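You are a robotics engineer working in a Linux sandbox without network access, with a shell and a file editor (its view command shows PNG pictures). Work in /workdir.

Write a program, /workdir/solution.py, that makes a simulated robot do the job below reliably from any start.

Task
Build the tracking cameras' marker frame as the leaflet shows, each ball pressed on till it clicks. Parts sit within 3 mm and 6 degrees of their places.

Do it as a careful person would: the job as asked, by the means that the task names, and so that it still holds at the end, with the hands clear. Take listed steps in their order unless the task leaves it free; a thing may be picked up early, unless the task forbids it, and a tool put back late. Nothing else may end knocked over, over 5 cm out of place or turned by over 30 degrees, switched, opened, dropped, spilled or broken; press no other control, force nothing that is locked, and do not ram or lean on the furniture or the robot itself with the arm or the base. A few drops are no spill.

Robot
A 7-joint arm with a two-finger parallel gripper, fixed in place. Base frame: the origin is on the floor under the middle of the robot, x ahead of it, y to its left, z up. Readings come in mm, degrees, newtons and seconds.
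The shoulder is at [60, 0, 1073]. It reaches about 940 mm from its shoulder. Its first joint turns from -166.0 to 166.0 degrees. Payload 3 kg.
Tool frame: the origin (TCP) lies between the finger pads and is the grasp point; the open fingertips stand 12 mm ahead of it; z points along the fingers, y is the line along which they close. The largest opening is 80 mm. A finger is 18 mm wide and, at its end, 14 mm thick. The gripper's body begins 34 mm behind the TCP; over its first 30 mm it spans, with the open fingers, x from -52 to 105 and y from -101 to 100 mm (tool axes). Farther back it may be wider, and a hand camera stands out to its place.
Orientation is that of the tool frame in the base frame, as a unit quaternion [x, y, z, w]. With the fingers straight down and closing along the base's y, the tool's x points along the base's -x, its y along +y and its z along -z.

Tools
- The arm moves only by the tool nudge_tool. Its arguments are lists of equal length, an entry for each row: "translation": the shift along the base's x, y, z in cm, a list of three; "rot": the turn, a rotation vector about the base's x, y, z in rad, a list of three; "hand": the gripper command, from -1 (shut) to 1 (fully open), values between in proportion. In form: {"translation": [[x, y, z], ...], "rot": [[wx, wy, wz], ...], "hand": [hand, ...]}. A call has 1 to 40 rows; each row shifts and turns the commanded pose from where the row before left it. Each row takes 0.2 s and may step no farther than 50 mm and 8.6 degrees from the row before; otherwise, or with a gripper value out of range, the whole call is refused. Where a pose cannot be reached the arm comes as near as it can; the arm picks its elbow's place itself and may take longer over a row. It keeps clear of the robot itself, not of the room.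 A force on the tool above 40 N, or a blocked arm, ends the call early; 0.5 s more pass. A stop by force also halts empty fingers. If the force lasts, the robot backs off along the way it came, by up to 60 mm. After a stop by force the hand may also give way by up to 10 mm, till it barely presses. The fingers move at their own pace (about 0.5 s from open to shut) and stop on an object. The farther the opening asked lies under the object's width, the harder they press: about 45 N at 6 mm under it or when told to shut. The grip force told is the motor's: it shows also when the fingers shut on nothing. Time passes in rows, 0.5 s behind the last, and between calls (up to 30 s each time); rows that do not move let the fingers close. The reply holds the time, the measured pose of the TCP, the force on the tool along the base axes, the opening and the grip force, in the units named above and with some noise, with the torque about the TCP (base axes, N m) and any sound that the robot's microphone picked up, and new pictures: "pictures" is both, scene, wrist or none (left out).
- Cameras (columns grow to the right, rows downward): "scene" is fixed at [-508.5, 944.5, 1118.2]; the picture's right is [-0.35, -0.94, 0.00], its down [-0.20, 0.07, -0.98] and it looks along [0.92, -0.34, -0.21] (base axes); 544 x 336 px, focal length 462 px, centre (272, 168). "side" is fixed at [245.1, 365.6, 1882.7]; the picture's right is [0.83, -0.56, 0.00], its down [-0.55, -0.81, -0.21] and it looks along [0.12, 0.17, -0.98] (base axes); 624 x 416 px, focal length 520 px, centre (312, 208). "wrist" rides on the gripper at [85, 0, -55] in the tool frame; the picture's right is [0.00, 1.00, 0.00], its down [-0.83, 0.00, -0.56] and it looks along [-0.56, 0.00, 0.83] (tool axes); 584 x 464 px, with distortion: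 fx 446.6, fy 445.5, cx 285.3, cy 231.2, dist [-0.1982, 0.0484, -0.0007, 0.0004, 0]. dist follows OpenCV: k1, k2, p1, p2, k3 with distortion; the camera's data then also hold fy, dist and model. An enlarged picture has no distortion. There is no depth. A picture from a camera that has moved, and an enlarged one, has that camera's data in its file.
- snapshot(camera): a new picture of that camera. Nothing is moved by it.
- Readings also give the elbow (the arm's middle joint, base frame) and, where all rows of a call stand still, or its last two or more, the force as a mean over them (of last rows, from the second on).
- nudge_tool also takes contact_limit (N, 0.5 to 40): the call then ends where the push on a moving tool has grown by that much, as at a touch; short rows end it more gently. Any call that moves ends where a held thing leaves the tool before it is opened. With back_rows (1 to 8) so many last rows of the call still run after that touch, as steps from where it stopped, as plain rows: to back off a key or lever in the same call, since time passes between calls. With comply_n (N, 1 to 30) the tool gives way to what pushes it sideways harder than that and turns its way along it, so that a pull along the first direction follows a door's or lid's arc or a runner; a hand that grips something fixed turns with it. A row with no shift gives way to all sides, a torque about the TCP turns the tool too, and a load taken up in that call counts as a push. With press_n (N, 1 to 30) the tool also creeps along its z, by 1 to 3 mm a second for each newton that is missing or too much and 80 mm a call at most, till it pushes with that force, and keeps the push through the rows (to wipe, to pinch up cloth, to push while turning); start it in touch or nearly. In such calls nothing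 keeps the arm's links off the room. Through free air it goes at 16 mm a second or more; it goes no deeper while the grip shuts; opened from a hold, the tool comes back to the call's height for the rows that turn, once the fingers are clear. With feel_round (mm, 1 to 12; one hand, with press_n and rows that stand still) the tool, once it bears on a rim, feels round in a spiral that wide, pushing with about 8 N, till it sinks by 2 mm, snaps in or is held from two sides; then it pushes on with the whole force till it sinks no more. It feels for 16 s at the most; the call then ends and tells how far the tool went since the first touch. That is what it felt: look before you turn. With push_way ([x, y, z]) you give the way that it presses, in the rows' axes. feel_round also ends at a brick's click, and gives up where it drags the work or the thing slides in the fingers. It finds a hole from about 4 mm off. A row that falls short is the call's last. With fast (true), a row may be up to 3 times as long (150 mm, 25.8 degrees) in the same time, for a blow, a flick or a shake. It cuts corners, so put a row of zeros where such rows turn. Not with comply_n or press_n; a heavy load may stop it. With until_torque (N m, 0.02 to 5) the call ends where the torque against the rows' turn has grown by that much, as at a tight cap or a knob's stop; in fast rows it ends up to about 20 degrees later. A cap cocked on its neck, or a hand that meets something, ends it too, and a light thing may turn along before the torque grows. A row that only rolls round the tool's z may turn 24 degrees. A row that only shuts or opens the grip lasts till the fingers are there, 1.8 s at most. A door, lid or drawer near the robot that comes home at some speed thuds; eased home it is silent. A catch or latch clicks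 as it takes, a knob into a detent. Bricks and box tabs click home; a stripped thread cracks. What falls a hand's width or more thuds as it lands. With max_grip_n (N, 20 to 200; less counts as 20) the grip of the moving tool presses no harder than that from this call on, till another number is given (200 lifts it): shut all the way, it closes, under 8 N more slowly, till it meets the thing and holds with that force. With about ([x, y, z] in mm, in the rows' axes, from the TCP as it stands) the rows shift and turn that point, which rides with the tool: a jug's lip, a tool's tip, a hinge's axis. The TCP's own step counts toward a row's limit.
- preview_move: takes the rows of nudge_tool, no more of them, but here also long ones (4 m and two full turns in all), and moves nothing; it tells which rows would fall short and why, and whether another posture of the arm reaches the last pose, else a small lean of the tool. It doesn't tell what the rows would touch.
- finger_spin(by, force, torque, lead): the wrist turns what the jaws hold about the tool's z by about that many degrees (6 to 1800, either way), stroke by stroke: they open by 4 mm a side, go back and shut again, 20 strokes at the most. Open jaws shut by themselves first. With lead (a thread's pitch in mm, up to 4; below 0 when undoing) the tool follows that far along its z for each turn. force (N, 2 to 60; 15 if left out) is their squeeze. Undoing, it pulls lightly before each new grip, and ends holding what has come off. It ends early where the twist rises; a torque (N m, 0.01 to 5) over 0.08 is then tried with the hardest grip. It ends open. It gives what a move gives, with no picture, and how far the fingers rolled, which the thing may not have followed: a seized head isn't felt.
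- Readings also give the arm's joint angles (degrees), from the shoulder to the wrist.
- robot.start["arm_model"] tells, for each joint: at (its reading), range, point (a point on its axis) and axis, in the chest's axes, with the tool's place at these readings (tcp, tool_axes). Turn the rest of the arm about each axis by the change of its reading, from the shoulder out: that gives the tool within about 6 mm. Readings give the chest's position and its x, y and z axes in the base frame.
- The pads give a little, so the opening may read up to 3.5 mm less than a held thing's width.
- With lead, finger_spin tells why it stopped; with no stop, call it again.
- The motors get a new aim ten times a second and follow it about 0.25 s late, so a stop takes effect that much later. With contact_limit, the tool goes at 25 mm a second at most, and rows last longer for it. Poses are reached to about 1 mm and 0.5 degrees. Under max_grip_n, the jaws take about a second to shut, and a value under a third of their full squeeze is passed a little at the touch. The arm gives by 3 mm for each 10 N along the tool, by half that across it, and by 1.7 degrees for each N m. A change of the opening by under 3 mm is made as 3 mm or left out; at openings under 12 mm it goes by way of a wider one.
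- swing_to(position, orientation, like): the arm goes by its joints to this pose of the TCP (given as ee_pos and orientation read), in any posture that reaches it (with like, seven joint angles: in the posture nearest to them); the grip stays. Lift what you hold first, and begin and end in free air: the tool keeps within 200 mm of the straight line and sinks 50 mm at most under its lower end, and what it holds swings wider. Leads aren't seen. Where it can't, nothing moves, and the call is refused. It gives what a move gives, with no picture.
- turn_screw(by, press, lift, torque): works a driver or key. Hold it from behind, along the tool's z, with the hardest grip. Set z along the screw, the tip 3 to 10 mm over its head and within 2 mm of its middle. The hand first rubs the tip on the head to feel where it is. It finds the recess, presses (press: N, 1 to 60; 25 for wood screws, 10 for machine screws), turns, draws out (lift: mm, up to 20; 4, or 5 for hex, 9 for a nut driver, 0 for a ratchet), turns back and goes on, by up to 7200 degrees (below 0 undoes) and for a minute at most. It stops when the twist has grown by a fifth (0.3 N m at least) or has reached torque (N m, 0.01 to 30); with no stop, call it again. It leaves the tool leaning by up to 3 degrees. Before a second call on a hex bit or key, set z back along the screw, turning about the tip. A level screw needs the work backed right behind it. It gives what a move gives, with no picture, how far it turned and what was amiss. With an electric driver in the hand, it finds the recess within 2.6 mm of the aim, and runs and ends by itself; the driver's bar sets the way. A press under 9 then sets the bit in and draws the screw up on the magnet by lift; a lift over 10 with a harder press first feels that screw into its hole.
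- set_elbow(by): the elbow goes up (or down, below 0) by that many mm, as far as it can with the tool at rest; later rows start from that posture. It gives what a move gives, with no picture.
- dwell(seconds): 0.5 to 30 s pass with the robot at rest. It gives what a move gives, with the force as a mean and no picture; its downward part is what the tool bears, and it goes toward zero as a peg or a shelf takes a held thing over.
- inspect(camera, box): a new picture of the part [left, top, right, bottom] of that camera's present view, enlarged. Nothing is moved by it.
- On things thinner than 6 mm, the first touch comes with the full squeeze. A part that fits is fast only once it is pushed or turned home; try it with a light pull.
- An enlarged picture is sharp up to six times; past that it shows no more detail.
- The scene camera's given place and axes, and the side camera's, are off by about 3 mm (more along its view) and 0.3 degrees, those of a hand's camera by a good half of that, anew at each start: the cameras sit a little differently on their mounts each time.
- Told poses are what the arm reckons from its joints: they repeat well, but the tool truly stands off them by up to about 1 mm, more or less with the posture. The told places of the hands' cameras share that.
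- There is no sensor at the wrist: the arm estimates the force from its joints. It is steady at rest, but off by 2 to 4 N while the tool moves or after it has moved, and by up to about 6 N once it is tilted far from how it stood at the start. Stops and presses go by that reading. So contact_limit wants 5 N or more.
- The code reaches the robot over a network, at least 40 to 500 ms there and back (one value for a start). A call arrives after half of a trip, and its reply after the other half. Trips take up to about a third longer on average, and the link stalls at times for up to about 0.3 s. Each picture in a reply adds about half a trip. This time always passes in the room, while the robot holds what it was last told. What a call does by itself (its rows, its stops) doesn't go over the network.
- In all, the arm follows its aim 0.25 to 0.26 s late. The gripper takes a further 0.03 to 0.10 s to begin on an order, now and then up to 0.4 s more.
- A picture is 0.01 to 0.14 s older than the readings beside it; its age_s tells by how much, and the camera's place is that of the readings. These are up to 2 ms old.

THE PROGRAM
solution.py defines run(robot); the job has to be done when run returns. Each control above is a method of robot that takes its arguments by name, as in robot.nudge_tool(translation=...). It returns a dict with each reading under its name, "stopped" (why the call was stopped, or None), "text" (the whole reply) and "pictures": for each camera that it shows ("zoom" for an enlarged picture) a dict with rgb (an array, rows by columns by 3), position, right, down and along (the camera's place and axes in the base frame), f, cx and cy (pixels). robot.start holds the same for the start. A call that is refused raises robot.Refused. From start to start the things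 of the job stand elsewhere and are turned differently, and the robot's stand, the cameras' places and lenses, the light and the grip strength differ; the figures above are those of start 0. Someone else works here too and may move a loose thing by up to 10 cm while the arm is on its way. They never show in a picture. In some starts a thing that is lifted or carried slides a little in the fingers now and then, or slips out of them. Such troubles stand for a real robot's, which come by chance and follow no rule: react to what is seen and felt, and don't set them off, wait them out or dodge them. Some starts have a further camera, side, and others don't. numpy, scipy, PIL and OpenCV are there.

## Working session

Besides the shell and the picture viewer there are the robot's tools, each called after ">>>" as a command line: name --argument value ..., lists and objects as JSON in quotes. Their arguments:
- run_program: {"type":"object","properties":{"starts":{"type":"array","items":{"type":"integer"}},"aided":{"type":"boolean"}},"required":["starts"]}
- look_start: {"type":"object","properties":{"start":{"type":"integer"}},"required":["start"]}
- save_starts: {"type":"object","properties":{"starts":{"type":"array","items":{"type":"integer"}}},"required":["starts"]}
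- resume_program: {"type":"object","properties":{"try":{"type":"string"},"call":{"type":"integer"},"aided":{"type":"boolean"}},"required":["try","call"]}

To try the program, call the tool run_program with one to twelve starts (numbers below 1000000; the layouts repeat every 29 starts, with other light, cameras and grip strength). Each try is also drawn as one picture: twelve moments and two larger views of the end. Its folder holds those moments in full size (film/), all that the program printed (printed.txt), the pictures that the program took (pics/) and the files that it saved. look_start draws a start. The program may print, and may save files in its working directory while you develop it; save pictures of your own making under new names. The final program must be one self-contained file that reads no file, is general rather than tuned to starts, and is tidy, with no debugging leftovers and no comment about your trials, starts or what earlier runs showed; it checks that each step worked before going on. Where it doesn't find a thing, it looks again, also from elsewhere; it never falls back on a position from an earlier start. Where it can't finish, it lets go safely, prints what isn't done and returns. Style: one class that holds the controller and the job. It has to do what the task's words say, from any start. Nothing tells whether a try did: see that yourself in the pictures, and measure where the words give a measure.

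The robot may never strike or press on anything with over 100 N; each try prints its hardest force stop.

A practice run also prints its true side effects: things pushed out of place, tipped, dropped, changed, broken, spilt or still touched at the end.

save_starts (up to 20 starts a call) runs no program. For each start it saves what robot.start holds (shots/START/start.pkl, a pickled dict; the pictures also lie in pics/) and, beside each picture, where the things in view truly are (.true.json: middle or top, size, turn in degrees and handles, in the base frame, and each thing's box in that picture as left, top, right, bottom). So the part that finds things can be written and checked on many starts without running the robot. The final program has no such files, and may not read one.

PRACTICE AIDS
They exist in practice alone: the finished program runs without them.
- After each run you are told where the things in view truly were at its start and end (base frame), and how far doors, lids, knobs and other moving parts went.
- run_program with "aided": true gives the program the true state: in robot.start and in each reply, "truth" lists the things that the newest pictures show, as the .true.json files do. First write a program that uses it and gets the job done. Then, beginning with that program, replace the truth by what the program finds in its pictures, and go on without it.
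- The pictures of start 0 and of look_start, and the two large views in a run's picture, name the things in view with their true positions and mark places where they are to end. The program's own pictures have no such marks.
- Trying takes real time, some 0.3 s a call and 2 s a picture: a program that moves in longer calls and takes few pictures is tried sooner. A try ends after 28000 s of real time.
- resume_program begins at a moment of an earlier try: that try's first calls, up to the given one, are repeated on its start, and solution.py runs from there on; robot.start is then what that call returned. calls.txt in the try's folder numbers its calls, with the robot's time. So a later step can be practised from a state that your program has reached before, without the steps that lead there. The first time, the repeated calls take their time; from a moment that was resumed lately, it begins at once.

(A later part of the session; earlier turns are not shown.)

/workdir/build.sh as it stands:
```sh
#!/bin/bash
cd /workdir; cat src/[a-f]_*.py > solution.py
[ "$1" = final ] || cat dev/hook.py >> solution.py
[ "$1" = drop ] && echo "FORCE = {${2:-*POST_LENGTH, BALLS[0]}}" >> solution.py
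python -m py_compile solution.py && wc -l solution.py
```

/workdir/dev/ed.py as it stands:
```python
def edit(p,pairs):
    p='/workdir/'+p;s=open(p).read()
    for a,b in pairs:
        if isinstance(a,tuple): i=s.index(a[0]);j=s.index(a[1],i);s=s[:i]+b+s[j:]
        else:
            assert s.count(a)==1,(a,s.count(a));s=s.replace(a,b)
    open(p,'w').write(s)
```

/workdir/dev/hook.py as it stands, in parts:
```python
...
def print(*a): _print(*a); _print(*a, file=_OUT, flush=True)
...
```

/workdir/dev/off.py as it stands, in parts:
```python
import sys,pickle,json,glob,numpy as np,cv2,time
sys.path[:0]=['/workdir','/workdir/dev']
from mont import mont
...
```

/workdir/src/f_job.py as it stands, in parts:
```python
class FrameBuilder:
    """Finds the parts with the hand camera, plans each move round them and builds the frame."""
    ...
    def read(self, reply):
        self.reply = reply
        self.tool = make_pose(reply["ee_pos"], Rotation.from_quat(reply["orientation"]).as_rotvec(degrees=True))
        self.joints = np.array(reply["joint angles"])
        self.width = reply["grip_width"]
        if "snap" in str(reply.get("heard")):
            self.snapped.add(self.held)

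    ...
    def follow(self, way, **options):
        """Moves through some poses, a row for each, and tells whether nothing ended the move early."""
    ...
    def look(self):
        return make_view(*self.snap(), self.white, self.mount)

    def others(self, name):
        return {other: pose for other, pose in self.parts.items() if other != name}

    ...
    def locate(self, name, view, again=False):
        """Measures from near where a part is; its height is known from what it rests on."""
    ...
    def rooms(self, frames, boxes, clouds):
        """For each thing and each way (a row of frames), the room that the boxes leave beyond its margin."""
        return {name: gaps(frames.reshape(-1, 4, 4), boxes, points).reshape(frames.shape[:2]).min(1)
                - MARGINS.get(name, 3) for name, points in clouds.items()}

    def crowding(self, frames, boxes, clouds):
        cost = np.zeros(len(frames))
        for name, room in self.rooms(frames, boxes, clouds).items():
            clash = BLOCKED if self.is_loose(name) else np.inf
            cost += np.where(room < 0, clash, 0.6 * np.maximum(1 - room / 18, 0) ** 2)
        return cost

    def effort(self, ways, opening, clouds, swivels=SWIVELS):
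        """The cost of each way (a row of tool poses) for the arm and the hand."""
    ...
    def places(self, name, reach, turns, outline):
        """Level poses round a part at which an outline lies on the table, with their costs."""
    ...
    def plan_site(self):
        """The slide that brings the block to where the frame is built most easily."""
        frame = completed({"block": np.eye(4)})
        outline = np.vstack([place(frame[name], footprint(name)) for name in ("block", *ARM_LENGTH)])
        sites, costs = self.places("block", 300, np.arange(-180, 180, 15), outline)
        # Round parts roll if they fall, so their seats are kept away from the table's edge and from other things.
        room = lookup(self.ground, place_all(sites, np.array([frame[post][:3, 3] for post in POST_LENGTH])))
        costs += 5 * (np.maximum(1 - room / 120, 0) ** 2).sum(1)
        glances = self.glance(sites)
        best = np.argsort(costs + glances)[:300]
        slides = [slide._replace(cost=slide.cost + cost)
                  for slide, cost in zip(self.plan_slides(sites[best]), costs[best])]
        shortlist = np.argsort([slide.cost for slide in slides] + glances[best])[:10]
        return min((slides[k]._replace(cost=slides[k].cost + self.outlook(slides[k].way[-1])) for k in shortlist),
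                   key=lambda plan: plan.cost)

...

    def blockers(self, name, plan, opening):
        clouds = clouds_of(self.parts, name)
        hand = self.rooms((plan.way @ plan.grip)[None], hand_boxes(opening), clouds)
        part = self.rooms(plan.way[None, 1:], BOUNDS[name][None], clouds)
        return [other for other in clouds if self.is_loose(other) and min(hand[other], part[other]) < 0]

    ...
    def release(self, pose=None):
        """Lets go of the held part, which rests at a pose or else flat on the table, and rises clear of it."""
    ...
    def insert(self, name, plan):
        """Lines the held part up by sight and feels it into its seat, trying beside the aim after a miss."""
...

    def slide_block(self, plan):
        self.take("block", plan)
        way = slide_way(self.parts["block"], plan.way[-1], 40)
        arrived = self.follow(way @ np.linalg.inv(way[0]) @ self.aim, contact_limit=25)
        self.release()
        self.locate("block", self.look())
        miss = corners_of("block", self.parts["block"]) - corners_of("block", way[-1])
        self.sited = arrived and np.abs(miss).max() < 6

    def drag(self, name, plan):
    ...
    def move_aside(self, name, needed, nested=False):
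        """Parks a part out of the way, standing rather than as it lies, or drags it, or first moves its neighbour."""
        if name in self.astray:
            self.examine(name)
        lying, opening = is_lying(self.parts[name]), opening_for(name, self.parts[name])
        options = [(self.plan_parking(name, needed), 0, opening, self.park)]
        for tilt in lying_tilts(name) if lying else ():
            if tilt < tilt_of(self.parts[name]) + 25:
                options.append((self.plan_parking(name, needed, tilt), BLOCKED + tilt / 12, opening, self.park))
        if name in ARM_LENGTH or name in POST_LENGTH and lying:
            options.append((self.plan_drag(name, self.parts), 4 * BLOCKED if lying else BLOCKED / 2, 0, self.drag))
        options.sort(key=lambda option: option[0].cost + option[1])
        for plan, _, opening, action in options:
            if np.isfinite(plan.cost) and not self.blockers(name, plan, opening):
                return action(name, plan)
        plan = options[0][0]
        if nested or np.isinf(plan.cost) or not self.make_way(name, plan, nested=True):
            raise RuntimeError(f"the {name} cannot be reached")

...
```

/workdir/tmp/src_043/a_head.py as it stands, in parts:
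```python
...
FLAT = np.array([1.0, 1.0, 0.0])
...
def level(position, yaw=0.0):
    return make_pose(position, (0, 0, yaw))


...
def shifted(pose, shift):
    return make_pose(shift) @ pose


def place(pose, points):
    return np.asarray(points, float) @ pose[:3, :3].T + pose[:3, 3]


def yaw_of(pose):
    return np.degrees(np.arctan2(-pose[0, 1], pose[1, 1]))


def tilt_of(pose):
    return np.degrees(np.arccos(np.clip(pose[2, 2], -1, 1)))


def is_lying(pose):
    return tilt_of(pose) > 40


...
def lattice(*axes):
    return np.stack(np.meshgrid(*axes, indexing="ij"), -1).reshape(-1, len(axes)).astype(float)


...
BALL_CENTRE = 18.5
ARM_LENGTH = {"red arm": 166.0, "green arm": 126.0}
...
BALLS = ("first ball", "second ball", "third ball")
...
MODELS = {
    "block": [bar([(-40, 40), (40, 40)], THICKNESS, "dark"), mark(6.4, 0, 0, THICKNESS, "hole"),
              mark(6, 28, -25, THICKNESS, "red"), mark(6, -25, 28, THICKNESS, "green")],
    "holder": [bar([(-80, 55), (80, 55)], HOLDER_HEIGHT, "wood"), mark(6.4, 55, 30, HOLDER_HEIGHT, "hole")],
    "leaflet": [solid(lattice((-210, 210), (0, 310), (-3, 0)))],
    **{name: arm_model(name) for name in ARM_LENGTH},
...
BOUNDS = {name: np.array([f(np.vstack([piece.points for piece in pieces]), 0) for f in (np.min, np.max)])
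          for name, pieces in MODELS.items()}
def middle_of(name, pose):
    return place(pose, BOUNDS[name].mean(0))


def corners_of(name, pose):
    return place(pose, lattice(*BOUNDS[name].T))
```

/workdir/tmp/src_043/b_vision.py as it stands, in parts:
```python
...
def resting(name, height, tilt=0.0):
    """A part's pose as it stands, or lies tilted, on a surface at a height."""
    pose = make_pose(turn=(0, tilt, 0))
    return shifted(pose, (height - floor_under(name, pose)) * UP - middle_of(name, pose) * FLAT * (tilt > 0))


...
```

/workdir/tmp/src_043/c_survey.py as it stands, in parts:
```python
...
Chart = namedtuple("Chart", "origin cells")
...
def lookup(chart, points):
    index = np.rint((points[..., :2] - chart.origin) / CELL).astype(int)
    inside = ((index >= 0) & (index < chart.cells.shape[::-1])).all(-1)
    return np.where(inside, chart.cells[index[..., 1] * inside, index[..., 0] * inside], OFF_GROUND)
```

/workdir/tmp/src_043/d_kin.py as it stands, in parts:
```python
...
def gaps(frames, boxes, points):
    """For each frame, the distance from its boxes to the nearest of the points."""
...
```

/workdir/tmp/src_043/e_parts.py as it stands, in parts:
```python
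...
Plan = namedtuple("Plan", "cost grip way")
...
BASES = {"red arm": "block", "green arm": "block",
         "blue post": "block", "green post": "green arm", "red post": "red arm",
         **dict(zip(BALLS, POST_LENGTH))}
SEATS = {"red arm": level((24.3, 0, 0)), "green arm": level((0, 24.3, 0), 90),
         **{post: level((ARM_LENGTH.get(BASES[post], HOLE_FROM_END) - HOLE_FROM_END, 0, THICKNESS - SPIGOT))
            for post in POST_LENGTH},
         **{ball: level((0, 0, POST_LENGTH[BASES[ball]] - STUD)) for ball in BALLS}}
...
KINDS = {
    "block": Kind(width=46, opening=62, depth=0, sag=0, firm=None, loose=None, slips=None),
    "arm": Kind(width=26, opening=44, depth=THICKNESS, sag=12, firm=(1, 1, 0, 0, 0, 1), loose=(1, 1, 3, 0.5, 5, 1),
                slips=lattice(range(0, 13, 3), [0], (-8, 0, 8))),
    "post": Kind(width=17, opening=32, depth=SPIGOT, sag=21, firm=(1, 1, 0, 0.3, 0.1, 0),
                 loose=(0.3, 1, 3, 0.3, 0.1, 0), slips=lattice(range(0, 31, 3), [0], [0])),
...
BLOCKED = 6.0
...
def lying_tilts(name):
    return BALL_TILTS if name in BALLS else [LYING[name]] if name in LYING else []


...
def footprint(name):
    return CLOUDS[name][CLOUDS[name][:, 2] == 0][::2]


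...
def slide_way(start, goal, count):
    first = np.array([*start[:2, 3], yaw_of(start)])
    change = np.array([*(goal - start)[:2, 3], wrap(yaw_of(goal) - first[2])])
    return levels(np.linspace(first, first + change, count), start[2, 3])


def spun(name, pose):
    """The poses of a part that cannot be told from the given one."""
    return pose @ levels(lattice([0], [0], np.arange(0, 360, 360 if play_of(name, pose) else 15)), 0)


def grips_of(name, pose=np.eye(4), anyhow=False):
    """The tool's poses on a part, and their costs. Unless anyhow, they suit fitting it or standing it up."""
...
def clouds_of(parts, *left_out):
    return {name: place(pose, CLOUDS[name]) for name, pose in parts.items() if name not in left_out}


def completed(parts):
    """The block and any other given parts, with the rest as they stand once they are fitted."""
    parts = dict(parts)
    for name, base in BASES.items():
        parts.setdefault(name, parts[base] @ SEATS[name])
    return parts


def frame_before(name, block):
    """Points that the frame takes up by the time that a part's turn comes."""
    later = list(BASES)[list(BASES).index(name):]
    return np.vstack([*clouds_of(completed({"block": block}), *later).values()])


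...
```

```bash
cd /workdir; cut -c1-220 runs/044_start183/trace.txt | grep -n "DROP" ; cut -c1-220 runs/044_start183/trace.txt | awk 'f||/DROP/{f=1;print}' | head -70; cat src/d_kin.py
```

```text
90:[509 p57] DROP first ball at [590.79 412.45 801.18] from (array([690., 424., 816.]), 503.0) ['stopped in row 11: the held thing left the tool; the commanded pose is now the measured one'] ['follow_corners', '<genexpr>', 
[509 p57] DROP first ball at [590.79 412.45 801.18] from (array([690., 424., 816.]), 503.0) ['stopped in row 11: the held thing left the tool; the commanded pose is now the measured one'] ['follow_corners', '<genexpr>', 
Setback: the first ball has left the fingers.
[530 p65] SURVEY cpu 31.8 table 775.4 ll391,900,0 hh750,405,0 bb482,466,0 sb727,384,22 tb765,342,22 fb549,460,0
[578 p68] EXAM first ball [545.66 461.49 787.27] yaw -39 tilt 79 cpu 6 TRUE ((0, 0, 0),)
[578 p68] PARK ('first ball',) () cost inf cpu 1.3 grip [-4.45  0.   19.36] tilt 52 [533.91 471.13] -39 -> [671.38 424.17] -48
[578 p68] PARK ('first ball',) (79.0,) cost inf cpu 2.6 grip [-5.4   0.   14.46] tilt 57 [533.91 471.13] -39 -> [379.58 616.16] -19
Setback: the first ball cannot be reached.
[608 p76] SURVEY cpu 4.0 table 775.4 ll390,895,0 hh750,405,0 bb483,466,0 fb535,471,9 sb727,384,22 tb765,344,22
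[608 p76] PARK ('first ball',) () cost inf cpu 1.9 grip [-4.45  0.   19.36] tilt 52 [534.76 471.18] -49 -> [671.46 423.73] -48
[608 p76] PARK ('first ball',) (79.0,) cost inf cpu 3.4 grip [-5.4   0.   14.46] tilt 57 [534.76 471.18] -49 -> [384.86 642.71] -49
Setback: the first ball cannot be reached.
[634 p84] SURVEY cpu 4.9 table 775.4 ll384,891,0 hh752,404,0 bb482,466,0 fb728,385,22 sb767,343,22 tb812,383,22
[634 p84] TAKE ('first ball',) () cost 0.6 cpu 0.0 grip [ 0.   0.  18.5] tilt 10 [728.   384.69] -48 -> [481.93 466.14] -59
[647 p85]    loc first ball 1 d [ 0.69 -1.46  0.  ] -0.00 sup 1.00 z 22.00
[654 p86]    loc first ball 1 d [-0.05  0.48  0.  ] -0.00 sup 0.99 z 22.00
[657 p86]    width 23.0 F [1.4, 0.8, -0.4] q [ 31  58   1  66 -14  54 -93]
[667 p86]    rows True 23 z 38/176 dq [-4.  0.  5.  0. -2.  0.  1.]
[668 p87]    grip first ball d [-0.25 -0.59  0.  ] [-0.51  0.01  0.  ] tcp [ 0.14  0.36 18.62] 
[668 p87]    loc blue post 1 d [0.58 0.36 0.  ] -0.00 sup 0.98 z 4.00
[671 p88]    grip first ball d [-0.   -0.02 -0.  ] [ 0.1   0.01 -0.  ] tcp [ 0.14  0.41 18.62] 
[671 p88]    loc blue post 1 d [-0.09 -0.02  0.  ] -0.00 sup 0.99 z 4.00
[674 p89]    grip first ball d [ 0.02  0.02 -0.  ] [ 0.11  0.   -0.  ] tcp [ 0.12  0.43 18.62] 
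[674 p89]    loc blue post 1 d [ 0.01 -0.24  0.  ] 0.00 sup 1.00 z 4.00
[681 p89]    sink 6.5/6.0 lag -0.5 F [1.7, 1.1, -0.3] drift [-0.1 -0.2] from [ 0.16  0.06 -0.3 ] [ 0.07 -0.16 -0.19]
[688 p89]    home True over -0.0 [0.5, -0.3, 12.2] snap
[693 p90]    loc first ball 1 d [-0.16  0.2   0.  ] 0.00 sup 0.67 z 115.00
[693 p90] TAKE ('second ball',) () cost 0.9 cpu 0.0 grip [ 0.   0.  18.5] tilt 10 [766.65 342.97] 12 -> [598.75 536.37] -44
[697 p91]    loc second ball 1 d [-2.09  0.17  0.  ] 0.00 sup 0.93 z 22.00
[703 p92]    loc second ball 1 d [ 0.1  -0.05  0.  ] -0.00 sup 0.94 z 22.00
[706 p92]    width 23.2 F [1.4, 1.3, 0.5] q [  25   56    2   72   -6   42 -162]
[716 p92]    rows True 22 z 39/146 dq [  7.   0. -11.   0.   8.  -0.  -4.]
[717 p93]    grip second ball d [-0.34 -0.86 -0.  ] [-0.56  0.01 -0.  ] tcp [ 0.06  0.27 18.73] 
[717 p93]    loc green post 1 d [ 0.6 -0.9  0. ] 0.00 sup 0.95 z 4.00
[720 p94]    grip second ball d [-0.03 -0.03 -0.  ] [ 0.16  0.01 -0.  ] tcp [ 0.09  0.35 18.73] 
[720 p94]    loc green post 1 d [-0.26 -0.07  0.  ] -0.00 sup 0.95 z 4.00
[723 p95]    grip second ball d [-0.    0.02 -0.  ] [ 0.12  0.   -0.  ] tcp [ 0.09  0.38 18.73] 
[723 p95]    loc green post 1 d [0.15 0.05 0.  ] -0.00 sup 0.97 z 4.00
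[733 p95]    sink 3.4/6.0 lag 2.7 F [-0.1, 1.5, 5.7] drift [0.3 0.5] from [-0.13  0.12  0.59] [ 0.16 -0.07 -0.06]
[735 p96]    grip second ball d [-0.01  0.02 -0.  ] [ 0.01  0.01 -0.  ] tcp [ 0.1   0.36 18.73] 
[735 p96]    loc green post 1 d [-0.01  0.22  0.  ] -0.00 sup 1.00 z 4.00
[741 p96]    sink 1.6/6.0 lag 1.4 F [0.5, 1.9, 3.5] drift [0.7 0.1] from [ 0.14  0.02 -0.41] [ 0.17 -0.06 -0.06]
[743 p97]    grip second ball d [0.01 0.01 0.  ] [-0.01  0.   -0.  ] tcp [ 0.09  0.35 18.73] 
[743 p97]    loc green post 1 d [ 0.07 -0.15  0.  ] -0.00 sup 0.97 z 4.00
[763 p97]    sink 6.8/6.0 lag -0.0 F [0.1, 1.4, 1.0] drift [-0.2  0.2] from [ 0.31 -0.65 -0.01] [ 0.1   0.42 -0.03]
[770 p97]    home True over -0.0 [-1.0, -0.8, 13.4] snap
[775 p98]    loc second ball 1 d [ 0.15 -0.05  0.  ] -0.00 sup 0.83 z 85.00
[775 p98] TAKE ('third ball',) () cost 1.9 cpu 0.0 grip [ 0.   0.  18.5] tilt 20 [811.92 382.84] 27 -> [572.77 315.04] 121
Setback: the third ball is not where it was.
[802 p107] SURVEY cpu 16.8 table 775.4 ll393,901,0 hh750,404,0 bb482,467,0 tb548,460,0
Setback: the third ball cannot be made out.
[862 p118] SURVEY cpu 13.7 table 775.4 ll385,890,0 hh749,404,0 bb482,465,0 tb549,459,0
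Setback: the third ball cannot be made out.
[918 p129] SURVEY cpu 13.0 table 775.4 ll388,893,0 hh751,404,0 bb483,465,0 tb547,460,0
Setback: the third ball cannot be made out.
[972 p140] SURVEY cpu 13.6 table 775.4 ll382,889,0 hh749,405,0 bb483,465,0 tb549,459,0
Setback: the third ball cannot be made out.
[1032 p151] SURVEY cpu 21.6 table 775.4 ll383,892,0 hh750,405,0 bb483,466,0 tb548,460,0
[1073 p154] EXAM third ball [549.   458.6  790.86] yaw -0 tilt 0 cpu 7 TRUE ((0, 0, 0),)
[1073 p154] PARK ('third ball',) () cost inf cpu 1.1 grip [ 0.   0.  18.5] tilt 0 [549.  458.6] -0 -> [449.  578.6] -0
Setback: the third ball cannot be reached.
[1099 p162] SURVEY cpu 3.4 table 775.4 ll383,888,0 hh751,405,0 bb483,465,0 tb547,454,0
[1099 p162] PARK ('third ball',) () cost inf cpu 0.9 grip [ 0.   0.  18.5] tilt 0 [546.88 454.18] -0 -> [446.88 574.18] -0
Setback: the third ball cannot be reached.
[1121 p170] SURVEY cpu 3.5 table 775.4 ll388,897,0 hh749,404,0 bb482,466,0 tb545,453,0
[1121 p170] PARK ('third ball',) () cost inf cpu 1.0 grip [ 0.   0.  18.5] tilt 0 [545.05 452.9 ] -0 -> [445.05 572.9 ] -0
Setback: the third ball cannot be reached.
[1142 p178] SURVEY cpu 3.9 table 775.4 ll395,901,0 hh749,405,0 bb483,466,0 tb545,453,0
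[1142 p178] PARK ('third ball',) () cost inf cpu 1.1 grip [ 0.   0.  18.5] tilt 0 [545.23 452.93] -0 -> [445.23 572.93] -0
Setback: the third ball cannot be reached.
[1163 p186] SURVEY cpu 3.6 table 775.4 ll383,890,0 hh749,404,0 bb483,466,0 tb547,454,0

UPPER_ARM, FOREARM, ELBOW_OFFSET, WRIST_OFFSET, HAND_LENGTH = 316.0, 384.0, 82.5, 88.0, 207.0
JOINT_LOW = np.array([-100.0, -94.0, -150.0, 30.0, -150.0, 12.0, -198.0])
JOINT_HIGH = np.array([100.0, 94.0, 150.0, 165.0, 150.0, 165.0, 108.0])
# Beyond this turn of the fifth joint the wrist is bent over backwards, and the way there is cramped.
EASY_TWIST = 90.0
WRIST_LINK = np.array([[(40.0, -95.0, -265.0), (142.0, 95.0, -158.0)]])
SWIVELS = np.array([0.0, -20.0, 20.0, -38.0, 38.0, -55.0, 55.0])


def joint_angles(tools, shoulder, swivels):
    """The joint angles for each tool pose and each swivel of the elbow, and the reach to spare."""
    def angle(a, b, axis):
        return np.arctan2(dot(np.cross(a, b), axis), dot(a, b))

    upper, lower = np.hypot(UPPER_ARM, ELBOW_OFFSET), np.hypot(FOREARM, ELBOW_OFFSET)
    crank = np.arctan2(ELBOW_OFFSET, [UPPER_ARM, FOREARM])
    swivels = np.radians(swivels)[:, None]
    x, z = tools[:, None, :3, 0], tools[:, None, :3, 2]
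    flange = tools[:, None, :3, 3] - HAND_LENGTH * z - shoulder
    offset = unit(flange * FLAT - dot(flange * FLAT, z) * z)
    for _ in range(10):
        wrist = flange - WRIST_OFFSET * offset
        span = np.sqrt(dot(wrist, wrist))
        out = wrist / span
        lift = unit(UP - out[..., 2:] * out)
        lift = lift * np.cos(swivels) + np.cross(out, lift) * np.sin(swivels)
        bend = np.arccos(np.clip((span ** 2 - upper ** 2 - lower ** 2) / (2 * upper * lower), -1, 1))
        rise = np.arctan2(lower * np.sin(bend), upper + lower * np.cos(bend)) + crank[0]
        elbow = bend + crank.sum()
        forearm = out * np.cos(rise - elbow) + lift * np.sin(rise - elbow)
        wanted = unit(forearm - dot(forearm, z) * z)
        settled = np.linalg.norm(wanted - offset, axis=-1) < 0.03
        offset = unit(offset + wanted + 1e-9)
    arm, hinge = out * np.cos(rise) + lift * np.sin(rise), np.cross(lift, out)
    ahead = np.where(dot(arm * FLAT, out) < 0, -1.0, 1.0)
    base = np.arctan2(ahead * arm[..., 1:2], ahead * arm[..., :1])
    joints = np.degrees(np.concatenate([
        base, ahead * np.arccos(arm[..., 2:]), angle(heading(np.degrees(base[..., 0]) + 90), hinge, arm), elbow,
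        angle(hinge, np.cross(forearm, z), forearm), np.arccos(dot(forearm, z)), angle(-offset, x, z)], -1))
    joints[..., 6] = wrap(joints[..., 6] + 45) - 45
    return joints, np.where(settled, upper + lower - span[..., 0], -1.0)


def postures(tools, shoulder, swivels=SWIVELS):
    """The easiest posture for each tool pose, and its strain: inf where there is none."""
    joints, spare = joint_angles(np.reshape(tools, (-1, 4, 4)), shoulder, swivels)
    room = np.minimum(joints - JOINT_LOW, JOINT_HIGH - joints)
    strain = ((swivels / 45) ** 2 + (np.maximum(1 - room[..., 5:] / 20, 0) ** 2).sum(-1)
              + 1.5 * np.maximum(1 - spare / 45, 0) ** 2)
    strain = np.where((room.min(-1) > 0) & (spare > 5), strain, np.inf)
    return joints[np.arange(len(joints)), strain.argmin(1)], strain.min(1)


def tool_poses(joints, model, chest):
    """The tool's poses for rows of joint angles."""
    poses = np.tile(make_pose(chest), (len(joints), 1, 1))
    for axis, point, turns in zip(model["axis"], np.array(model["point"]), (joints - model["at"]).T):
        link = np.tile(np.eye(4), (len(joints), 1, 1))
        link[:, :3, :3] = Rotation.from_rotvec(np.outer(turns, unit(np.array(axis))), degrees=True).as_matrix()
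        link[:, :3, 3] = point - link[:, :3, :3] @ point
        poses = poses @ link
    tool = make_pose(model["tcp"])
    tool[:3, :3] = Rotation.from_matrix(np.transpose(model["tool_axes"])).as_matrix()
    return poses @ tool


def between(a, b, step):
    """At most 40 poses that lead straight from a to b."""
    shift, turn = b[:3, 3] - a[:3, 3], turn_between(a, b)
    count = min(int(max(np.linalg.norm(shift) / step, np.linalg.norm(turn) / min(step / 2, 7.5))) + 1, 40)
    return [make_pose(a[:3, 3] + t * shift, t * turn) @ shifted(a, -a[:3, 3]) for t in np.arange(1, count + 1) / count]


def hand_boxes(opening):
    """Boxes round the fingers, the gripper, its camera and the wrist, in the tool frame."""
    half = opening / 2
    return np.array([
        [(-9.5, half, -9), (9.5, half + 14.5, 12)], [(-9.5, -half - 14.5, -9), (9.5, -half, 12)],
        [(-11, half + 2, -34), (11, half + 27, -9)], [(-11, -half - 27, -34), (11, -half - 2, -9)],
        [(-24, -102, -65), (24, 102, -34)], [(-31, -102, -110), (31, 102, -65)], [(-53, -19, -85), (-24, 19, -44)],
        [(74, -26, -86), (111, 26, -50)], [(31, -15, -100), (80, 15, -70)], [(-48, -93, -260), (48, 85, -110)]])


def cloud(name):
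    """Points on and in a part, for telling what touches it."""
    spacing = 20 if name == "leaflet" else 11
    return lattice(*(np.linspace(low, high, int((high - low) / spacing) + 2) for low, high in BOUNDS[name].T))


CLOUDS = {name: cloud(name) for name in MODELS}


def gaps(frames, boxes, points):
    """For each frame, the distance from its boxes to the nearest of the points."""
    nearest = np.full(len(frames), np.inf)
    middle = points.mean(0)
    reach = np.linalg.norm(np.abs(boxes).max(1), axis=1).max() + np.linalg.norm(points - middle, axis=1).max() + 40
    close = np.flatnonzero(np.linalg.norm(frames[:, :3, 3] - middle, axis=1) < reach)
    for rows in np.array_split(close, len(close) // 300 + 1):
        local = ((points - frames[rows, None, :3, 3]) @ frames[rows, :3, :3]).astype(np.float32)
        for low, high in boxes.astype(np.float32):
            outside = np.maximum(np.maximum(low - local, local - high), 0)
            nearest[rows] = np.minimum(nearest[rows], np.einsum("npk,npk->np", outside, outside).min(1, initial=np.inf))
    return np.sqrt(nearest)


def lowest(frames, boxes):
    """For each frame, the height of the lowest corner of its boxes."""
    corners = np.vstack([lattice(*box.T) for box in boxes])
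    return (frames[:, 2, :3] @ corners.T).min(1) + frames[:, 2, 3]
```

View /workdir/runs/044_start183/film.png

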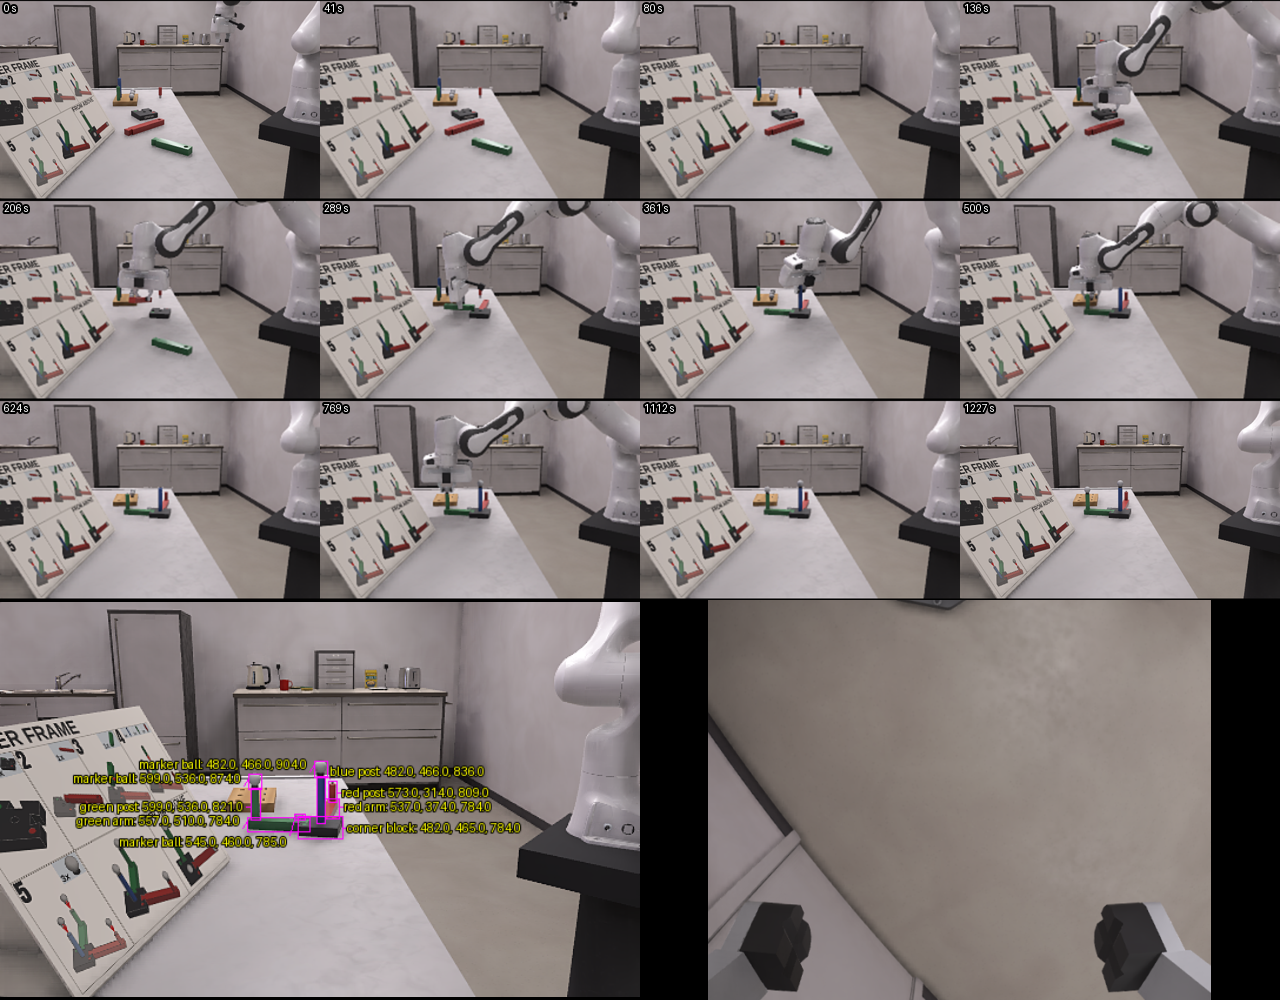

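```bash
cd /workdir; rm -rf tmp/src_044; cp -r src tmp/src_044; python - <<'E'
import sys
sys.path.insert(0,'dev'); from ed import edit
edit('src/e_parts.py',[('''def frame_before(name, block):''','''def frame_outline():
    """Points on which the whole frame rests, with the block at the origin."""
    frame = completed({"block": np.eye(4)})
    return np.vstack([place(frame[name], footprint(name)) for name in ("block", *ARM_LENGTH)])


def frame_before(name, block):''')])
edit('src/f_job.py',[('''        outline = np.vstack([place(frame[name], footprint(name)) for name in ("block", *ARM_LENGTH)])
        sites, costs = self.places("block", 300, np.arange(-180, 180, 15), outline)
''','''        sites, costs = self.places("block", 300, np.arange(-180, 180, 15), frame_outline())
'''),
('''    def blockers(self, name, plan, opening):''','''    def frame_at(self, site):
        """The block and the parts that are fitted, were the block slid to a site."""
        slide = site @ np.linalg.inv(self.parts["block"])
        return {name: slide @ self.parts[name] for name in ("block", *self.built)}

    def plan_retreat(self, name):
        """By which arm and how to slide the frame away from a part that it hems in."""
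        pose, clouds = self.parts[name], clouds_of(self.parts, "block", *self.built)
        sites, costs = self.places("block", 120, (-20, 0, 20), frame_outline())
        frame = self.frame_at(np.array([slide_way(self.parts["block"], site, 7) for site in sites]))
        core = {name: middle_of(name, pose) + 0.7 * (clouds[name] - middle_of(name, pose))}
        room = np.inf
        for part, ways in frame.items():
            costs += self.crowding(ways[:, 1:], BOUNDS[part][None], clouds_of(self.parts, name, *frame))
            room = np.minimum(room, self.rooms(ways.reshape(-1, 1, 4, 4), BOUNDS[part][None], core)[name])
        room = room.reshape(len(sites), -1).clip(None, 70)
        costs += BLOCKED * ((room[:, 1:] < room[:, :1].clip(None, 20)).any(1) + (1 - room[:, -1] / 70) ** 2)
        options = []
        for arm in self.built & ARM_LENGTH.keys():
            grips, grip_costs = grips_of(arm, anyhow=True)
            grip_costs = grip_costs / 3 + self.efforts(arm, frame[arm][0, :1], grips, clouds_of(self.parts, arm))[0]
            for k in np.argsort(costs)[:12]:
                efforts = grip_costs + self.effort(frame[arm][k] @ grips[:, None], KINDS["arm"].opening, clouds)
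                after = clouds_of({**self.parts, **self.frame_at(sites[k])}, name)
                take = self.efforts(name, spun(name, pose), grips_of(name, pose, True)[0], after).min()
                options.append((arm, Plan(costs[k] + efforts.min() + take, grips[efforts.argmin()], frame[arm][k])))
        return min(options, key=lambda option: option[1].cost)

    def blockers(self, name, plan, opening):''')])
E
cat > dev/t183.py <<'E'
import sys, glob, pickle, time, numpy as np
src = ''.join(open(f).read() for f in sorted(glob.glob('/workdir/src/[a-f]_*.py')))
exec(src)
np.set_printoptions(precision=1, suppress=True, linewidth=200)
def load(run, pic, w):
    D = pickle.load(open(f'/workdir/runs/{run}/log.pkl', 'rb')); W = D['worlds']; e = D['log'][pic]
    class R: start = W[0][3]
    b = FrameBuilder(R); b.table, b.parts, b.ground, b.built = e['table'], dict(e['parts']), Chart(*W[w][2]), set(e['built']); return b
if __name__ == '__main__':
  for run, pic, w, name in (('044_start183', 69, 2, 'first ball'), ('044_start183', 155, -5, 'third ball'), ('044_start186', 77, 2, 'red post'), ('044_start186', 101, 4, 'red post')):
    b = load(run, pic, w); t = time.time()
    print(run, b.built, middle_of(name, b.parts[name]), tilt_of(b.parts[name]))
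    arm, p = b.plan_retreat(name)
    print('   ', arm, round(p.cost, 1), p.grip[:3, 3], np.degrees(np.arcsin(p.grip[2, 0])), p.way[0][:2, 3], yaw_of(p.way[0]), p.way[-1][:2, 3], yaw_of(p.way[-1]), f'{time.time() - t:.1f}s')
E
python dev/t183.py
```

```text
044_start183 {'green post', 'blue post', 'red arm', 'green arm', 'red post'} [545.7 461.5 787.3] 79.0
    red arm 1.2 [79.2  0.  16. ] 10.0 [494.7 445.2] -58.95675356581387 [414.7 485.2] -58.95675356581387 12.8s
044_start183 {'green post', 'first ball', 'blue post', 'red arm', 'second ball', 'green arm', 'red post'} [549.  458.6 790.9] 0.0
    red arm 1.3 [79.2  0.  16. ] 10.0 [495.3 445.2] -59.01063373924239 [435.3 465.2] -59.01063373924239 5.7s
044_start186 {'green arm', 'red arm', 'green post', 'blue post'} [558.7 438.4 784.3] 90.0
    green arm 2.5 [63.2  0.  16. ] 10.0 [497.7 469.7] 39.34903758979599 [397.7 529.7] 39.34903758979599 4.4s
044_start186 {'green arm', 'red arm', 'green post', 'blue post'} [632.2 448.5 784.3] 90.0
    green arm inf [63.2  0.  16. ] 10.0 [497.6 469.2] 39.28363033658978 [477.6 469.2] 39.28363033658978 3.9s
```

```bash
cd /workdir; python - <<'E'
import sys
sys.path.insert(0,'dev'); from ed import edit
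edit('src/f_job.py',[('''        options.sort(key=lambda option: option[0].cost + option[1])
''','''        options.sort(key=lambda option: option[0].cost + option[1])
        if self.built and options[0][0].cost + options[0][1] > 5 * BLOCKED:
            arm, plan = self.plan_retreat(name)
            if plan.cost < BLOCKED:
                self.astray.add(name)
                return self.slide_frame(arm, plan)
'''),
('''    def slide_block(self, plan):
        self.take("block", plan)
        way = slide_way(self.parts["block"], plan.way[-1], 40)
        arrived = self.follow(way @ np.linalg.inv(way[0]) @ self.aim, contact_limit=25)
        self.release()
        self.locate("block", self.look())
        miss = corners_of("block", self.parts["block"]) - corners_of("block", way[-1])
        self.sited = arrived and np.abs(miss).max() < 6
''','''    def slide(self, name, plan):
        """Takes hold of a part and slides it over the table; tells whether nothing stopped it."""
        self.take(name, plan)
        way = slide_way(self.parts[name], plan.way[-1], 40)
        arrived = self.follow(way @ np.linalg.inv(way[0]) @ self.aim, contact_limit=25)
        self.release()
        return arrived

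    def slide_block(self, plan):
        arrived = self.slide("block", plan)
        self.locate("block", self.look())
        miss = corners_of("block", self.parts["block"]) - corners_of("block", plan.way[-1])
        self.sited = arrived and np.abs(miss).max() < 6

    def slide_frame(self, arm, plan):
        self.slide(arm, plan)
        self.parts["block"] = self.parts[arm] @ np.linalg.inv(SEATS[arm])
        self.parts.update({name: pose for name, pose in completed({"block": self.parts["block"]}).items()
                           if name in self.built})
        self.surveyed = False
''')])
E
cat > dev/hem.py <<'E'
"""random fallen parts near the frame: how many can be got at"""
import sys; sys.path.insert(0, '/workdir/dev')
from t183 import *
import t183
rng = np.random.default_rng(int(sys.argv[1]))
runs = sorted(glob.glob('/workdir/runs/04[34]_start*'))
class Done(Exception): pass
for it in range(int(sys.argv[2])):
    run = runs[rng.integers(len(runs))].split('/')[-1]
    D = pickle.load(open(f'/workdir/runs/{run}/log.pkl', 'rb'))
    name = rng.choice(['blue post', 'green post', 'red post', *BALLS])
    pics = [k for k, e in enumerate(D['log']) if e['held'] == name and list(BASES)[list(BASES).index(name) - 1] in e['built']]
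    if not pics: continue
    b = load(run, pics[-1], -1); b.calibrated = True
    if name in b.built or len(b.parts) < len(MODELS): continue
    for _ in range(500):
        spot = place(b.parts['block'], [*rng.uniform(-70, 190, 2), 0])
        pose = level(spot, rng.uniform(0, 360)) @ resting(name, 0, rng.choice(lying_tilts(name)[:2]))
        pose = shifted(pose, (spot - middle_of(name, pose)) * FLAT)
        r = 12 if name in BALLS else 8.4
        core = place(pose, lattice([0], [0], [BALL_CENTRE, 12] if name in BALLS else np.linspace(r, BOUNDS[name][1, 2] - r, 9)))
        g = {n: gaps(p[None], BOUNDS[n][None], core)[0] - r for n, p in b.others(name).items()}
        if min(g.values()) > 0 and min(g.values()) < 8 and lookup(b.ground, core).min() > 2: break
    else: continue
    b.parts[name] = pose; story = []; t = time.time()
    def park(n, plan): story.append(f'park {n} {plan.cost:.1f}{" lying" * is_lying(plan.way[-1])}'); b.parts[n] = plan.way[-1]
    def drag(n, plan): story.append(f'drag {n} {plan.cost:.1f}'); b.parts[n] = plan.way[-1]
    def slide(n, plan): story.append(f'SLIDE {n} {plan.cost:.1f}'); b.parts[n] = plan.way[-1]
    b.park, b.drag, b.slide = park, drag, slide
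    ok = False
    try:
        for _ in range(7):
            b.astray.clear(); b.move_aside(name, frame_before(name, b.parts['block']))
            if not is_lying(b.parts[name]): ok = True; break
    except RuntimeError as e: story.append(str(e))
    print('OK ' if ok else 'BAD', run, name, place(np.linalg.inv(load(run, pics[-1], -1).parts['block']), middle_of(name, pose))[:2], f'yaw {yaw_of(pose):.0f}', min(g, key=g.get), story, f'{time.time() - t:.0f}s', flush=True)
E
(timeout 560 python dev/hem.py 1 200 > tmp/hem1.txt 2>&1 & timeout 560 python dev/hem.py 2 200 > tmp/hem2.txt 2>&1; wait); cat tmp/hem1.txt tmp/hem2.txt | cut -c1-260
```

```text
Traceback (most recent call last):
  File "/workdir/dev/hem.py", line 33, in <module>
    b.astray.clear(); b.move_aside(name, frame_before(name, b.parts['block']))
                      ~~~~~~~~~~~~^^^^^^^^^^^^^^^^^^^^^^^^^^^^^^^^^^^^^^^^^^^^
  File "<string>", line 1723, in move_aside
  File "/workdir/dev/hem.py", line 26, in park
    def park(n, plan): story.append(f'park {n} {plan.cost:.1f}{" lying" * is_lying(plan.way[-1])}'); b.parts[n] = plan.way[-1]
                                                               ~~~~~~~~~^~~~~~~~~~~~~~~~~~~~~~~~
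TypeError: can't multiply sequence by non-int of type 'numpy.bool'
Traceback (most recent call last):
  File "/workdir/dev/hem.py", line 33, in <module>
    b.astray.clear(); b.move_aside(name, frame_before(name, b.parts['block']))
                      ~~~~~~~~~~~~^^^^^^^^^^^^^^^^^^^^^^^^^^^^^^^^^^^^^^^^^^^^
  File "<string>", line 1723, in move_aside
  File "/workdir/dev/hem.py", line 26, in park
    def park(n, plan): story.append(f'park {n} {plan.cost:.1f}{" lying" * is_lying(plan.way[-1])}'); b.parts[n] = plan.way[-1]
                                                               ~~~~~~~~~^~~~~~~~~~~~~~~~~~~~~~~~
TypeError: can't multiply sequence by non-int of type 'numpy.bool'
```

```bash
cd /workdir; sed -i 's/" lying" \* is_lying(plan.way\[-1\])/" lying" * bool(is_lying(plan.way[-1]))/' dev/hem.py; (timeout 560 python dev/hem.py 1 200 > tmp/hem1.txt 2>&1 & timeout 560 python dev/hem.py 2 200 > tmp/hem2.txt 2>&1; wait); cat tmp/hem1.txt tmp/hem2.txt | cut -c1-260
```

```text
OK  044_start187 third ball [-31.5 143.1] yaw -114 green arm ['SLIDE red arm 0.8', 'park third ball 1.1 lying', 'park third ball 1.0'] 18s
OK  044_start187 second ball [-30.9  55.4] yaw -38 block ['SLIDE red arm 1.8', 'park second ball 0.2 lying', 'park second ball 1.2'] 20s
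OK  044_start188 red post [ 42.1 155.5] yaw -132 green arm ['SLIDE red arm 1.6', 'park red post 1.4'] 18s
OK  043_start171 second ball [-50.  57.] yaw 77 block ['park second ball 2.6 lying', 'park second ball 0.7'] 4s
OK  043_start172 third ball [ 66.7 -31.2] yaw -13 red arm ['SLIDE red arm 2.2', 'park third ball 1.4'] 16s
OK  043_start178 second ball [29.2 61. ] yaw 6 green arm ['SLIDE red arm 4.6', 'park second ball 1.7'] 14s
OK  043_start173 red post [-44.6 122.6] yaw -126 green arm ['park red post 1.2'] 8s
OK  043_start170 first ball [-53.  -56.4] yaw 76 block ['park first ball 4.4 lying', 'park first ball 2.7 lying', 'park first ball 0.4 lying', 'park first ball 1.0'] 11s
OK  044_start190 blue post [118.  139.4] yaw 98 leaflet ['park blue post 1.2 lying', 'park blue post 0.8'] 27s
OK  043_start177 second ball [-26.3 124.9] yaw 30 green arm ['park second ball 4.4 lying', 'park second ball 0.2 lying', 'park second ball 0.8'] 7s
OK  043_start176 third ball [-51.6 -50.6] yaw 25 block ['park third ball 2.1 lying', 'park third ball 0.5'] 6s
OK  043_start171 blue post [ 61.  171.9] yaw 84 leaflet ['park blue post 2.4 lying', 'park blue post 0.5'] 18s
OK  044_start189 second ball [31.5 59.3] yaw 65 block ['SLIDE red arm 2.7', 'park second ball 0.8 lying', 'park second ball 0.5'] 19s
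OK  044_start209 second ball [ 59.3 -44.5] yaw -175 block ['park second ball 4.2 lying', 'park second ball 1.3'] 5s
OK  044_start187 red post [ 43.4 139.8] yaw 84 green arm ['park red post 1.1 lying', 'park red post 0.9'] 17s
OK  044_start238 third ball [-35.4  55.6] yaw 129 block ['SLIDE red arm 4.7', 'park third ball 3.4 lying', 'park third ball 3.8 lying', 'park third ball 1.9'] 19s
OK  043_start172 first ball [ 31.6 115.1] yaw -88 green arm ['SLIDE red arm 2.1', 'park first ball 2.0 lying', 'park first ball 1.3'] 16s
OK  044_start186 blue post [ 30.6 153.1] yaw 111 green arm ['park blue post 2.7 lying', 'park blue post 0.6'] 24s
OK  043_start174 red post [-65.8  44. ] yaw 17 block ['park red post 0.9 lying', 'park red post 0.3'] 17s
OK  044_start189 green post [ 52.5 108.8] yaw 122 green arm ['park green post 2.0 lying', 'park green post 0.4'] 31s
OK  044_start187 third ball [172.4  91.1] yaw 160 leaflet ['SLIDE red arm 0.9', 'park third ball 3.1 lying', 'park third ball 1.5'] 16s
OK  043_start179 blue post [ 51.3 107.3] yaw 84 green arm ['park blue post 1.7'] 12s
OK  043_start175 second ball [65.1 27.9] yaw 174 red arm ['SLIDE red arm 1.1', 'park second ball 1.9'] 15s
OK  043_start179 second ball [56.1 46.6] yaw 53 block ['park second ball 3.5 lying', 'park second ball 1.2'] 5s
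OK  043_start170 third ball [-30.7  73.9] yaw -114 green arm ['SLIDE red arm 2.0', 'park third ball 1.3 lying', 'park third ball 1.3 lying', 'park third ball 1.4'] 23s
OK  044_start187 first ball [  9.2 -60.7] yaw -20 block ['park first ball 2.6 lying', 'park first ball 1.4'] 6s
OK  043_start174 second ball [ 28.  157.5] yaw -85 green arm ['SLIDE red arm 2.0', 'park second ball 3.2 lying', 'park second ball 1.5'] 14s
OK  044_start209 green post [-52.2 121.2] yaw -14 green arm ['park green post 3.8 lying', 'park green post 1.3'] 20s
OK  044_start190 first ball [ 31.3 101. ] yaw 81 green arm ['park first ball 2.3 lying', 'park first ball 0.8'] 5s
OK  043_start169 third ball [101.7 -27. ] yaw 57 red arm ['park third ball 6.4 lying', 'park third ball 1.2'] 5s
OK  044_start190 blue post [-66.8 164. ] yaw 12 green arm ['park blue post 0.9'] 12s
BAD 044_start209 red post [ 24.8 158.8] yaw 57 green arm ['the red post cannot be reached'] 9s
OK  043_start176 third ball [105.3 -28.2] yaw -149 red arm ['park third ball 4.2 lying', 'park third ball 1.4'] 6s
BAD 044_start209 red post [ 29.3 143.9] yaw -115 green arm ['the red post cannot be reached'] 9s
OK  044_start190 green post [160.2 -47.4] yaw 93 red arm ['park green post 1.3 lying', 'park green post 0.6'] 32s
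OK  044_start184 second ball [-18.7 -53.1] yaw 164 block ['park second ball 5.7 lying', 'park second ball 0.7 lying', 'park second ball 1.4'] 9s
OK  044_start209 green post [-60.3  42. ] yaw 160 block ['park green post 1.1'] 10s
OK  043_start172 second ball [-15.2 161.7] yaw -159 green arm ['park second ball 2.4 lying', 'park second ball 0.8 lying', 'park second ball 1.1'] 8s
OK  044_start183 first ball [ 98.6 -31.1] yaw 75 red arm ['park first ball 6.3 lying', 'park first ball 1.1'] 5s
BAD 044_start181 third ball [168.3 187.6] yaw -89 leaflet ['the third ball cannot be reached'] 6s
OK  044_start189 green post [97.6 35.7] yaw -174 red arm ['drag green post 1.4', 'park green post 1.4'] 27s
OK  044_start187 first ball [-59.1   7. ] yaw -26 block ['park first ball 3.9 lying', 'park first ball 0.8'] 5s
OK  044_start187 blue post [-41.3 -55.1] yaw -7 block ['park blue post 2.1'] 15s
OK  043_start169 red post [ 89.8 -47.6] yaw 92 red arm ['park red post 1.9 lying', 'park red post 0.8'] 22s
OK  043_start179 blue post [144.2  72.2] yaw -75 red arm ['park blue post 0.7'] 12s
OK  044_start183 red post [165.8 104.4] yaw 74 holder ['park red post 3.4 lying', 'park red post 0.4'] 16s
OK  043_start178 red post [-47.4  52.2] yaw -148 block ['drag red post 1.6', 'park red post 1.1'] 17s
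OK  043_start175 first ball [-53.  -26.1] yaw 129 block ['park first ball 4.7 lying', 'park first ball 1.8'] 5s
OK  044_start186 blue post [-42.  156.3] yaw 148 green arm ['park blue post 1.8'] 12s
OK  044_start188 second ball [ 88.2 -32.8] yaw 109 red arm ['park second ball 4.8 lying', 'park second ball 2.4'] 5s
OK  043_start179 red post [-25.9 125.6] yaw -62 green arm ['SLIDE red arm 0.6', 'park red post 1.2 lying', 'park red post 0.3'] 32s
OK  044_start189 second ball [  2.  170.5] yaw -143 green arm ['park second ball 3.2 lying', 'park second ball 0.9'] 6s
OK  043_start178 blue post [110.   65.4] yaw 58 red arm ['park blue post 1.8'] 11s
OK  044_start182 second ball [139.4 -32.2] yaw 79 red arm ['park second ball 1.7 lying', 'park second ball 0.6'] 5s
OK  043_start174 blue post [112.1 125.3] yaw 76 leaflet ['park blue post 2.4 lying', 'park blue post 0.4'] 23s
OK  044_start182 blue post [ 32.6 149.7] yaw -50 green arm ['park blue post 0.8 lying', 'park blue post 0.3'] 29s
OK  043_start178 third ball [74.1 32.1] yaw -163 red arm ['SLIDE red arm 3.8', 'park third ball 1.2 lying', 'park third ball 0.2 lying', 'park third ball 1.2'] 20s
OK  044_start184 first ball [-13.7 -55.5] yaw -14 block ['park first ball 4.4 lying', 'park first ball 1.1'] 6s
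OK  043_start173 third ball [ 34.6 152.5] yaw 31 green arm ['SLIDE red arm 1.3', 'park third ball 1.1 lying', 'park third ball 0.5'] 15s
OK  043_start175 second ball [ 83.7 -35.4] yaw -113 red arm ['SLIDE red arm 1.1', 'park second ball 1.2 lying', 'park second ball 0.8'] 21s
OK  044_start185 third ball [175.5  83.2] yaw -20 leaflet ['SLIDE red arm 1.9', 'park third ball 4.3 lying', 'park third ball 1.0'] 16s
OK  043_start169 first ball [107.6 -28.8] yaw 166 red arm ['park first ball 4.1 lying', 'park first ball 1.6 lying', 'park first ball 2.0'] 10s
OK  044_start188 green post [150.7 169. ] yaw 1 leaflet ['drag green post 9.5', 'drag green post 2.2', 'park green post 2.8 lying', 'park green post 0.6'] 38s
OK  043_start171 green post [-14.  187.6] yaw 134 green arm ['drag green post 2.8', 'park green post 1.8 lying', 'park green post 0.8'] 29s
OK  044_start187 third ball [ -9.8 -57.4] yaw -43 block ['park third ball 2.1 lying', 'park third ball 1.1'] 6s
OK  044_start185 first ball [-33.7  74.5] yaw -142 green arm ['SLIDE red arm 2.8', 'park first ball 1.0 lying', 'park first ball 0.4'] 19s
OK  044_start190 red post [70.5 56.4] yaw -86 block ['drag red post 0.8', 'park red post 0.6 lying', 'park red post 1.2'] 31s
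BAD 043_start170 green post [-33.5 -55.4] yaw 139 block ['drag green post 10.0', 'drag green post 7.5', 'drag green post 7.4', 'drag green post 6.7', 'drag green post 6.7', 'drag green post 6.7', 'drag green post 6.7'] 104s
```

```bash
cd /workdir; grep -n "snapshot" runs/044_start183/calls.txt | awk -F'[ :]+' '{print}' | sed -n 56,60p | cut -c1-160; grep -n "snapshot" runs/044_start186/calls.txt | sed -n 66,68p | cut -c1-160; cd dev; python resume.py 044_start183 57 "first ball" 2
```

```text
303:303 493.9 s snapshot
305:305 500.5 s snapshot
316:316 517.3 s snapshot
318:318 519.0 s snapshot
320:320 520.9 s snapshot
312:312 548.9 s snapshot
323:323 568.1 s snapshot
325:325 569.6 s snapshot
1986 solution.py
```

>>> resume_program --try "044_start183" --call 316

```text
start 183: the program ran to its end; ended at 1358 s after 495 calls; force stops 0; side effects: none; picture: runs/045_start183/film.png
truly, at the start (base frame, mm): corner block middle [523.0, 517.0, 784.0], turned -109.0 degrees; red arm middle [420.0, 623.0, 784.0], turned -96.0 degrees; green arm middle [249.0, 695.0, 784.0], turned -174.0 degrees; green post middle [735.0, 464.0, 823.0], turned -48.0 degrees; blue post middle [772.0, 424.0, 838.0], turned -48.0 degrees; red post middle [672.0, 239.0, 805.0], turned 5.0 degrees; marker ball middle [765.0, 343.0, 811.0], turned -48.0 degrees; marker ball middle [728.0, 383.0, 811.0], turned -48.0 degrees; marker ball middle [691.0, 424.0, 811.0], turned -48.0 degrees
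truly, at the end (base frame, mm): corner block middle [408.0, 505.0, 784.0], turned -62.0 degrees; red arm middle [457.0, 410.0, 784.0], turned -62.0 degrees; green arm middle [485.0, 545.0, 784.0], turned 28.0 degrees; green post middle [528.0, 568.0, 821.0], turned -116.0 degrees; blue post middle [408.0, 505.0, 836.0], turned -63.0 degrees; red post middle [490.0, 349.0, 809.0], turned 0.0 degrees; marker ball middle [490.0, 349.0, 849.0], turned -32.0 degrees; marker ball middle [528.0, 568.0, 874.0], turned -62.0 degrees; marker ball middle [408.0, 505.0, 904.0], turned -98.0 degrees; charging plug middle [630.0, 683.0, 778.0], turned 141.0 degrees; marker holder middle [750.0, 403.0, 788.0], turned -48.0 degrees
Setback: the first ball cannot be made out.
Setback: the first ball cannot be made out.
Setback: the first ball cannot be made out.
Setback: the first ball cannot be made out.
Setback: the first ball cannot be made out.
Setback: the first ball cannot be made out.
The frame is built.
cpu 201
```

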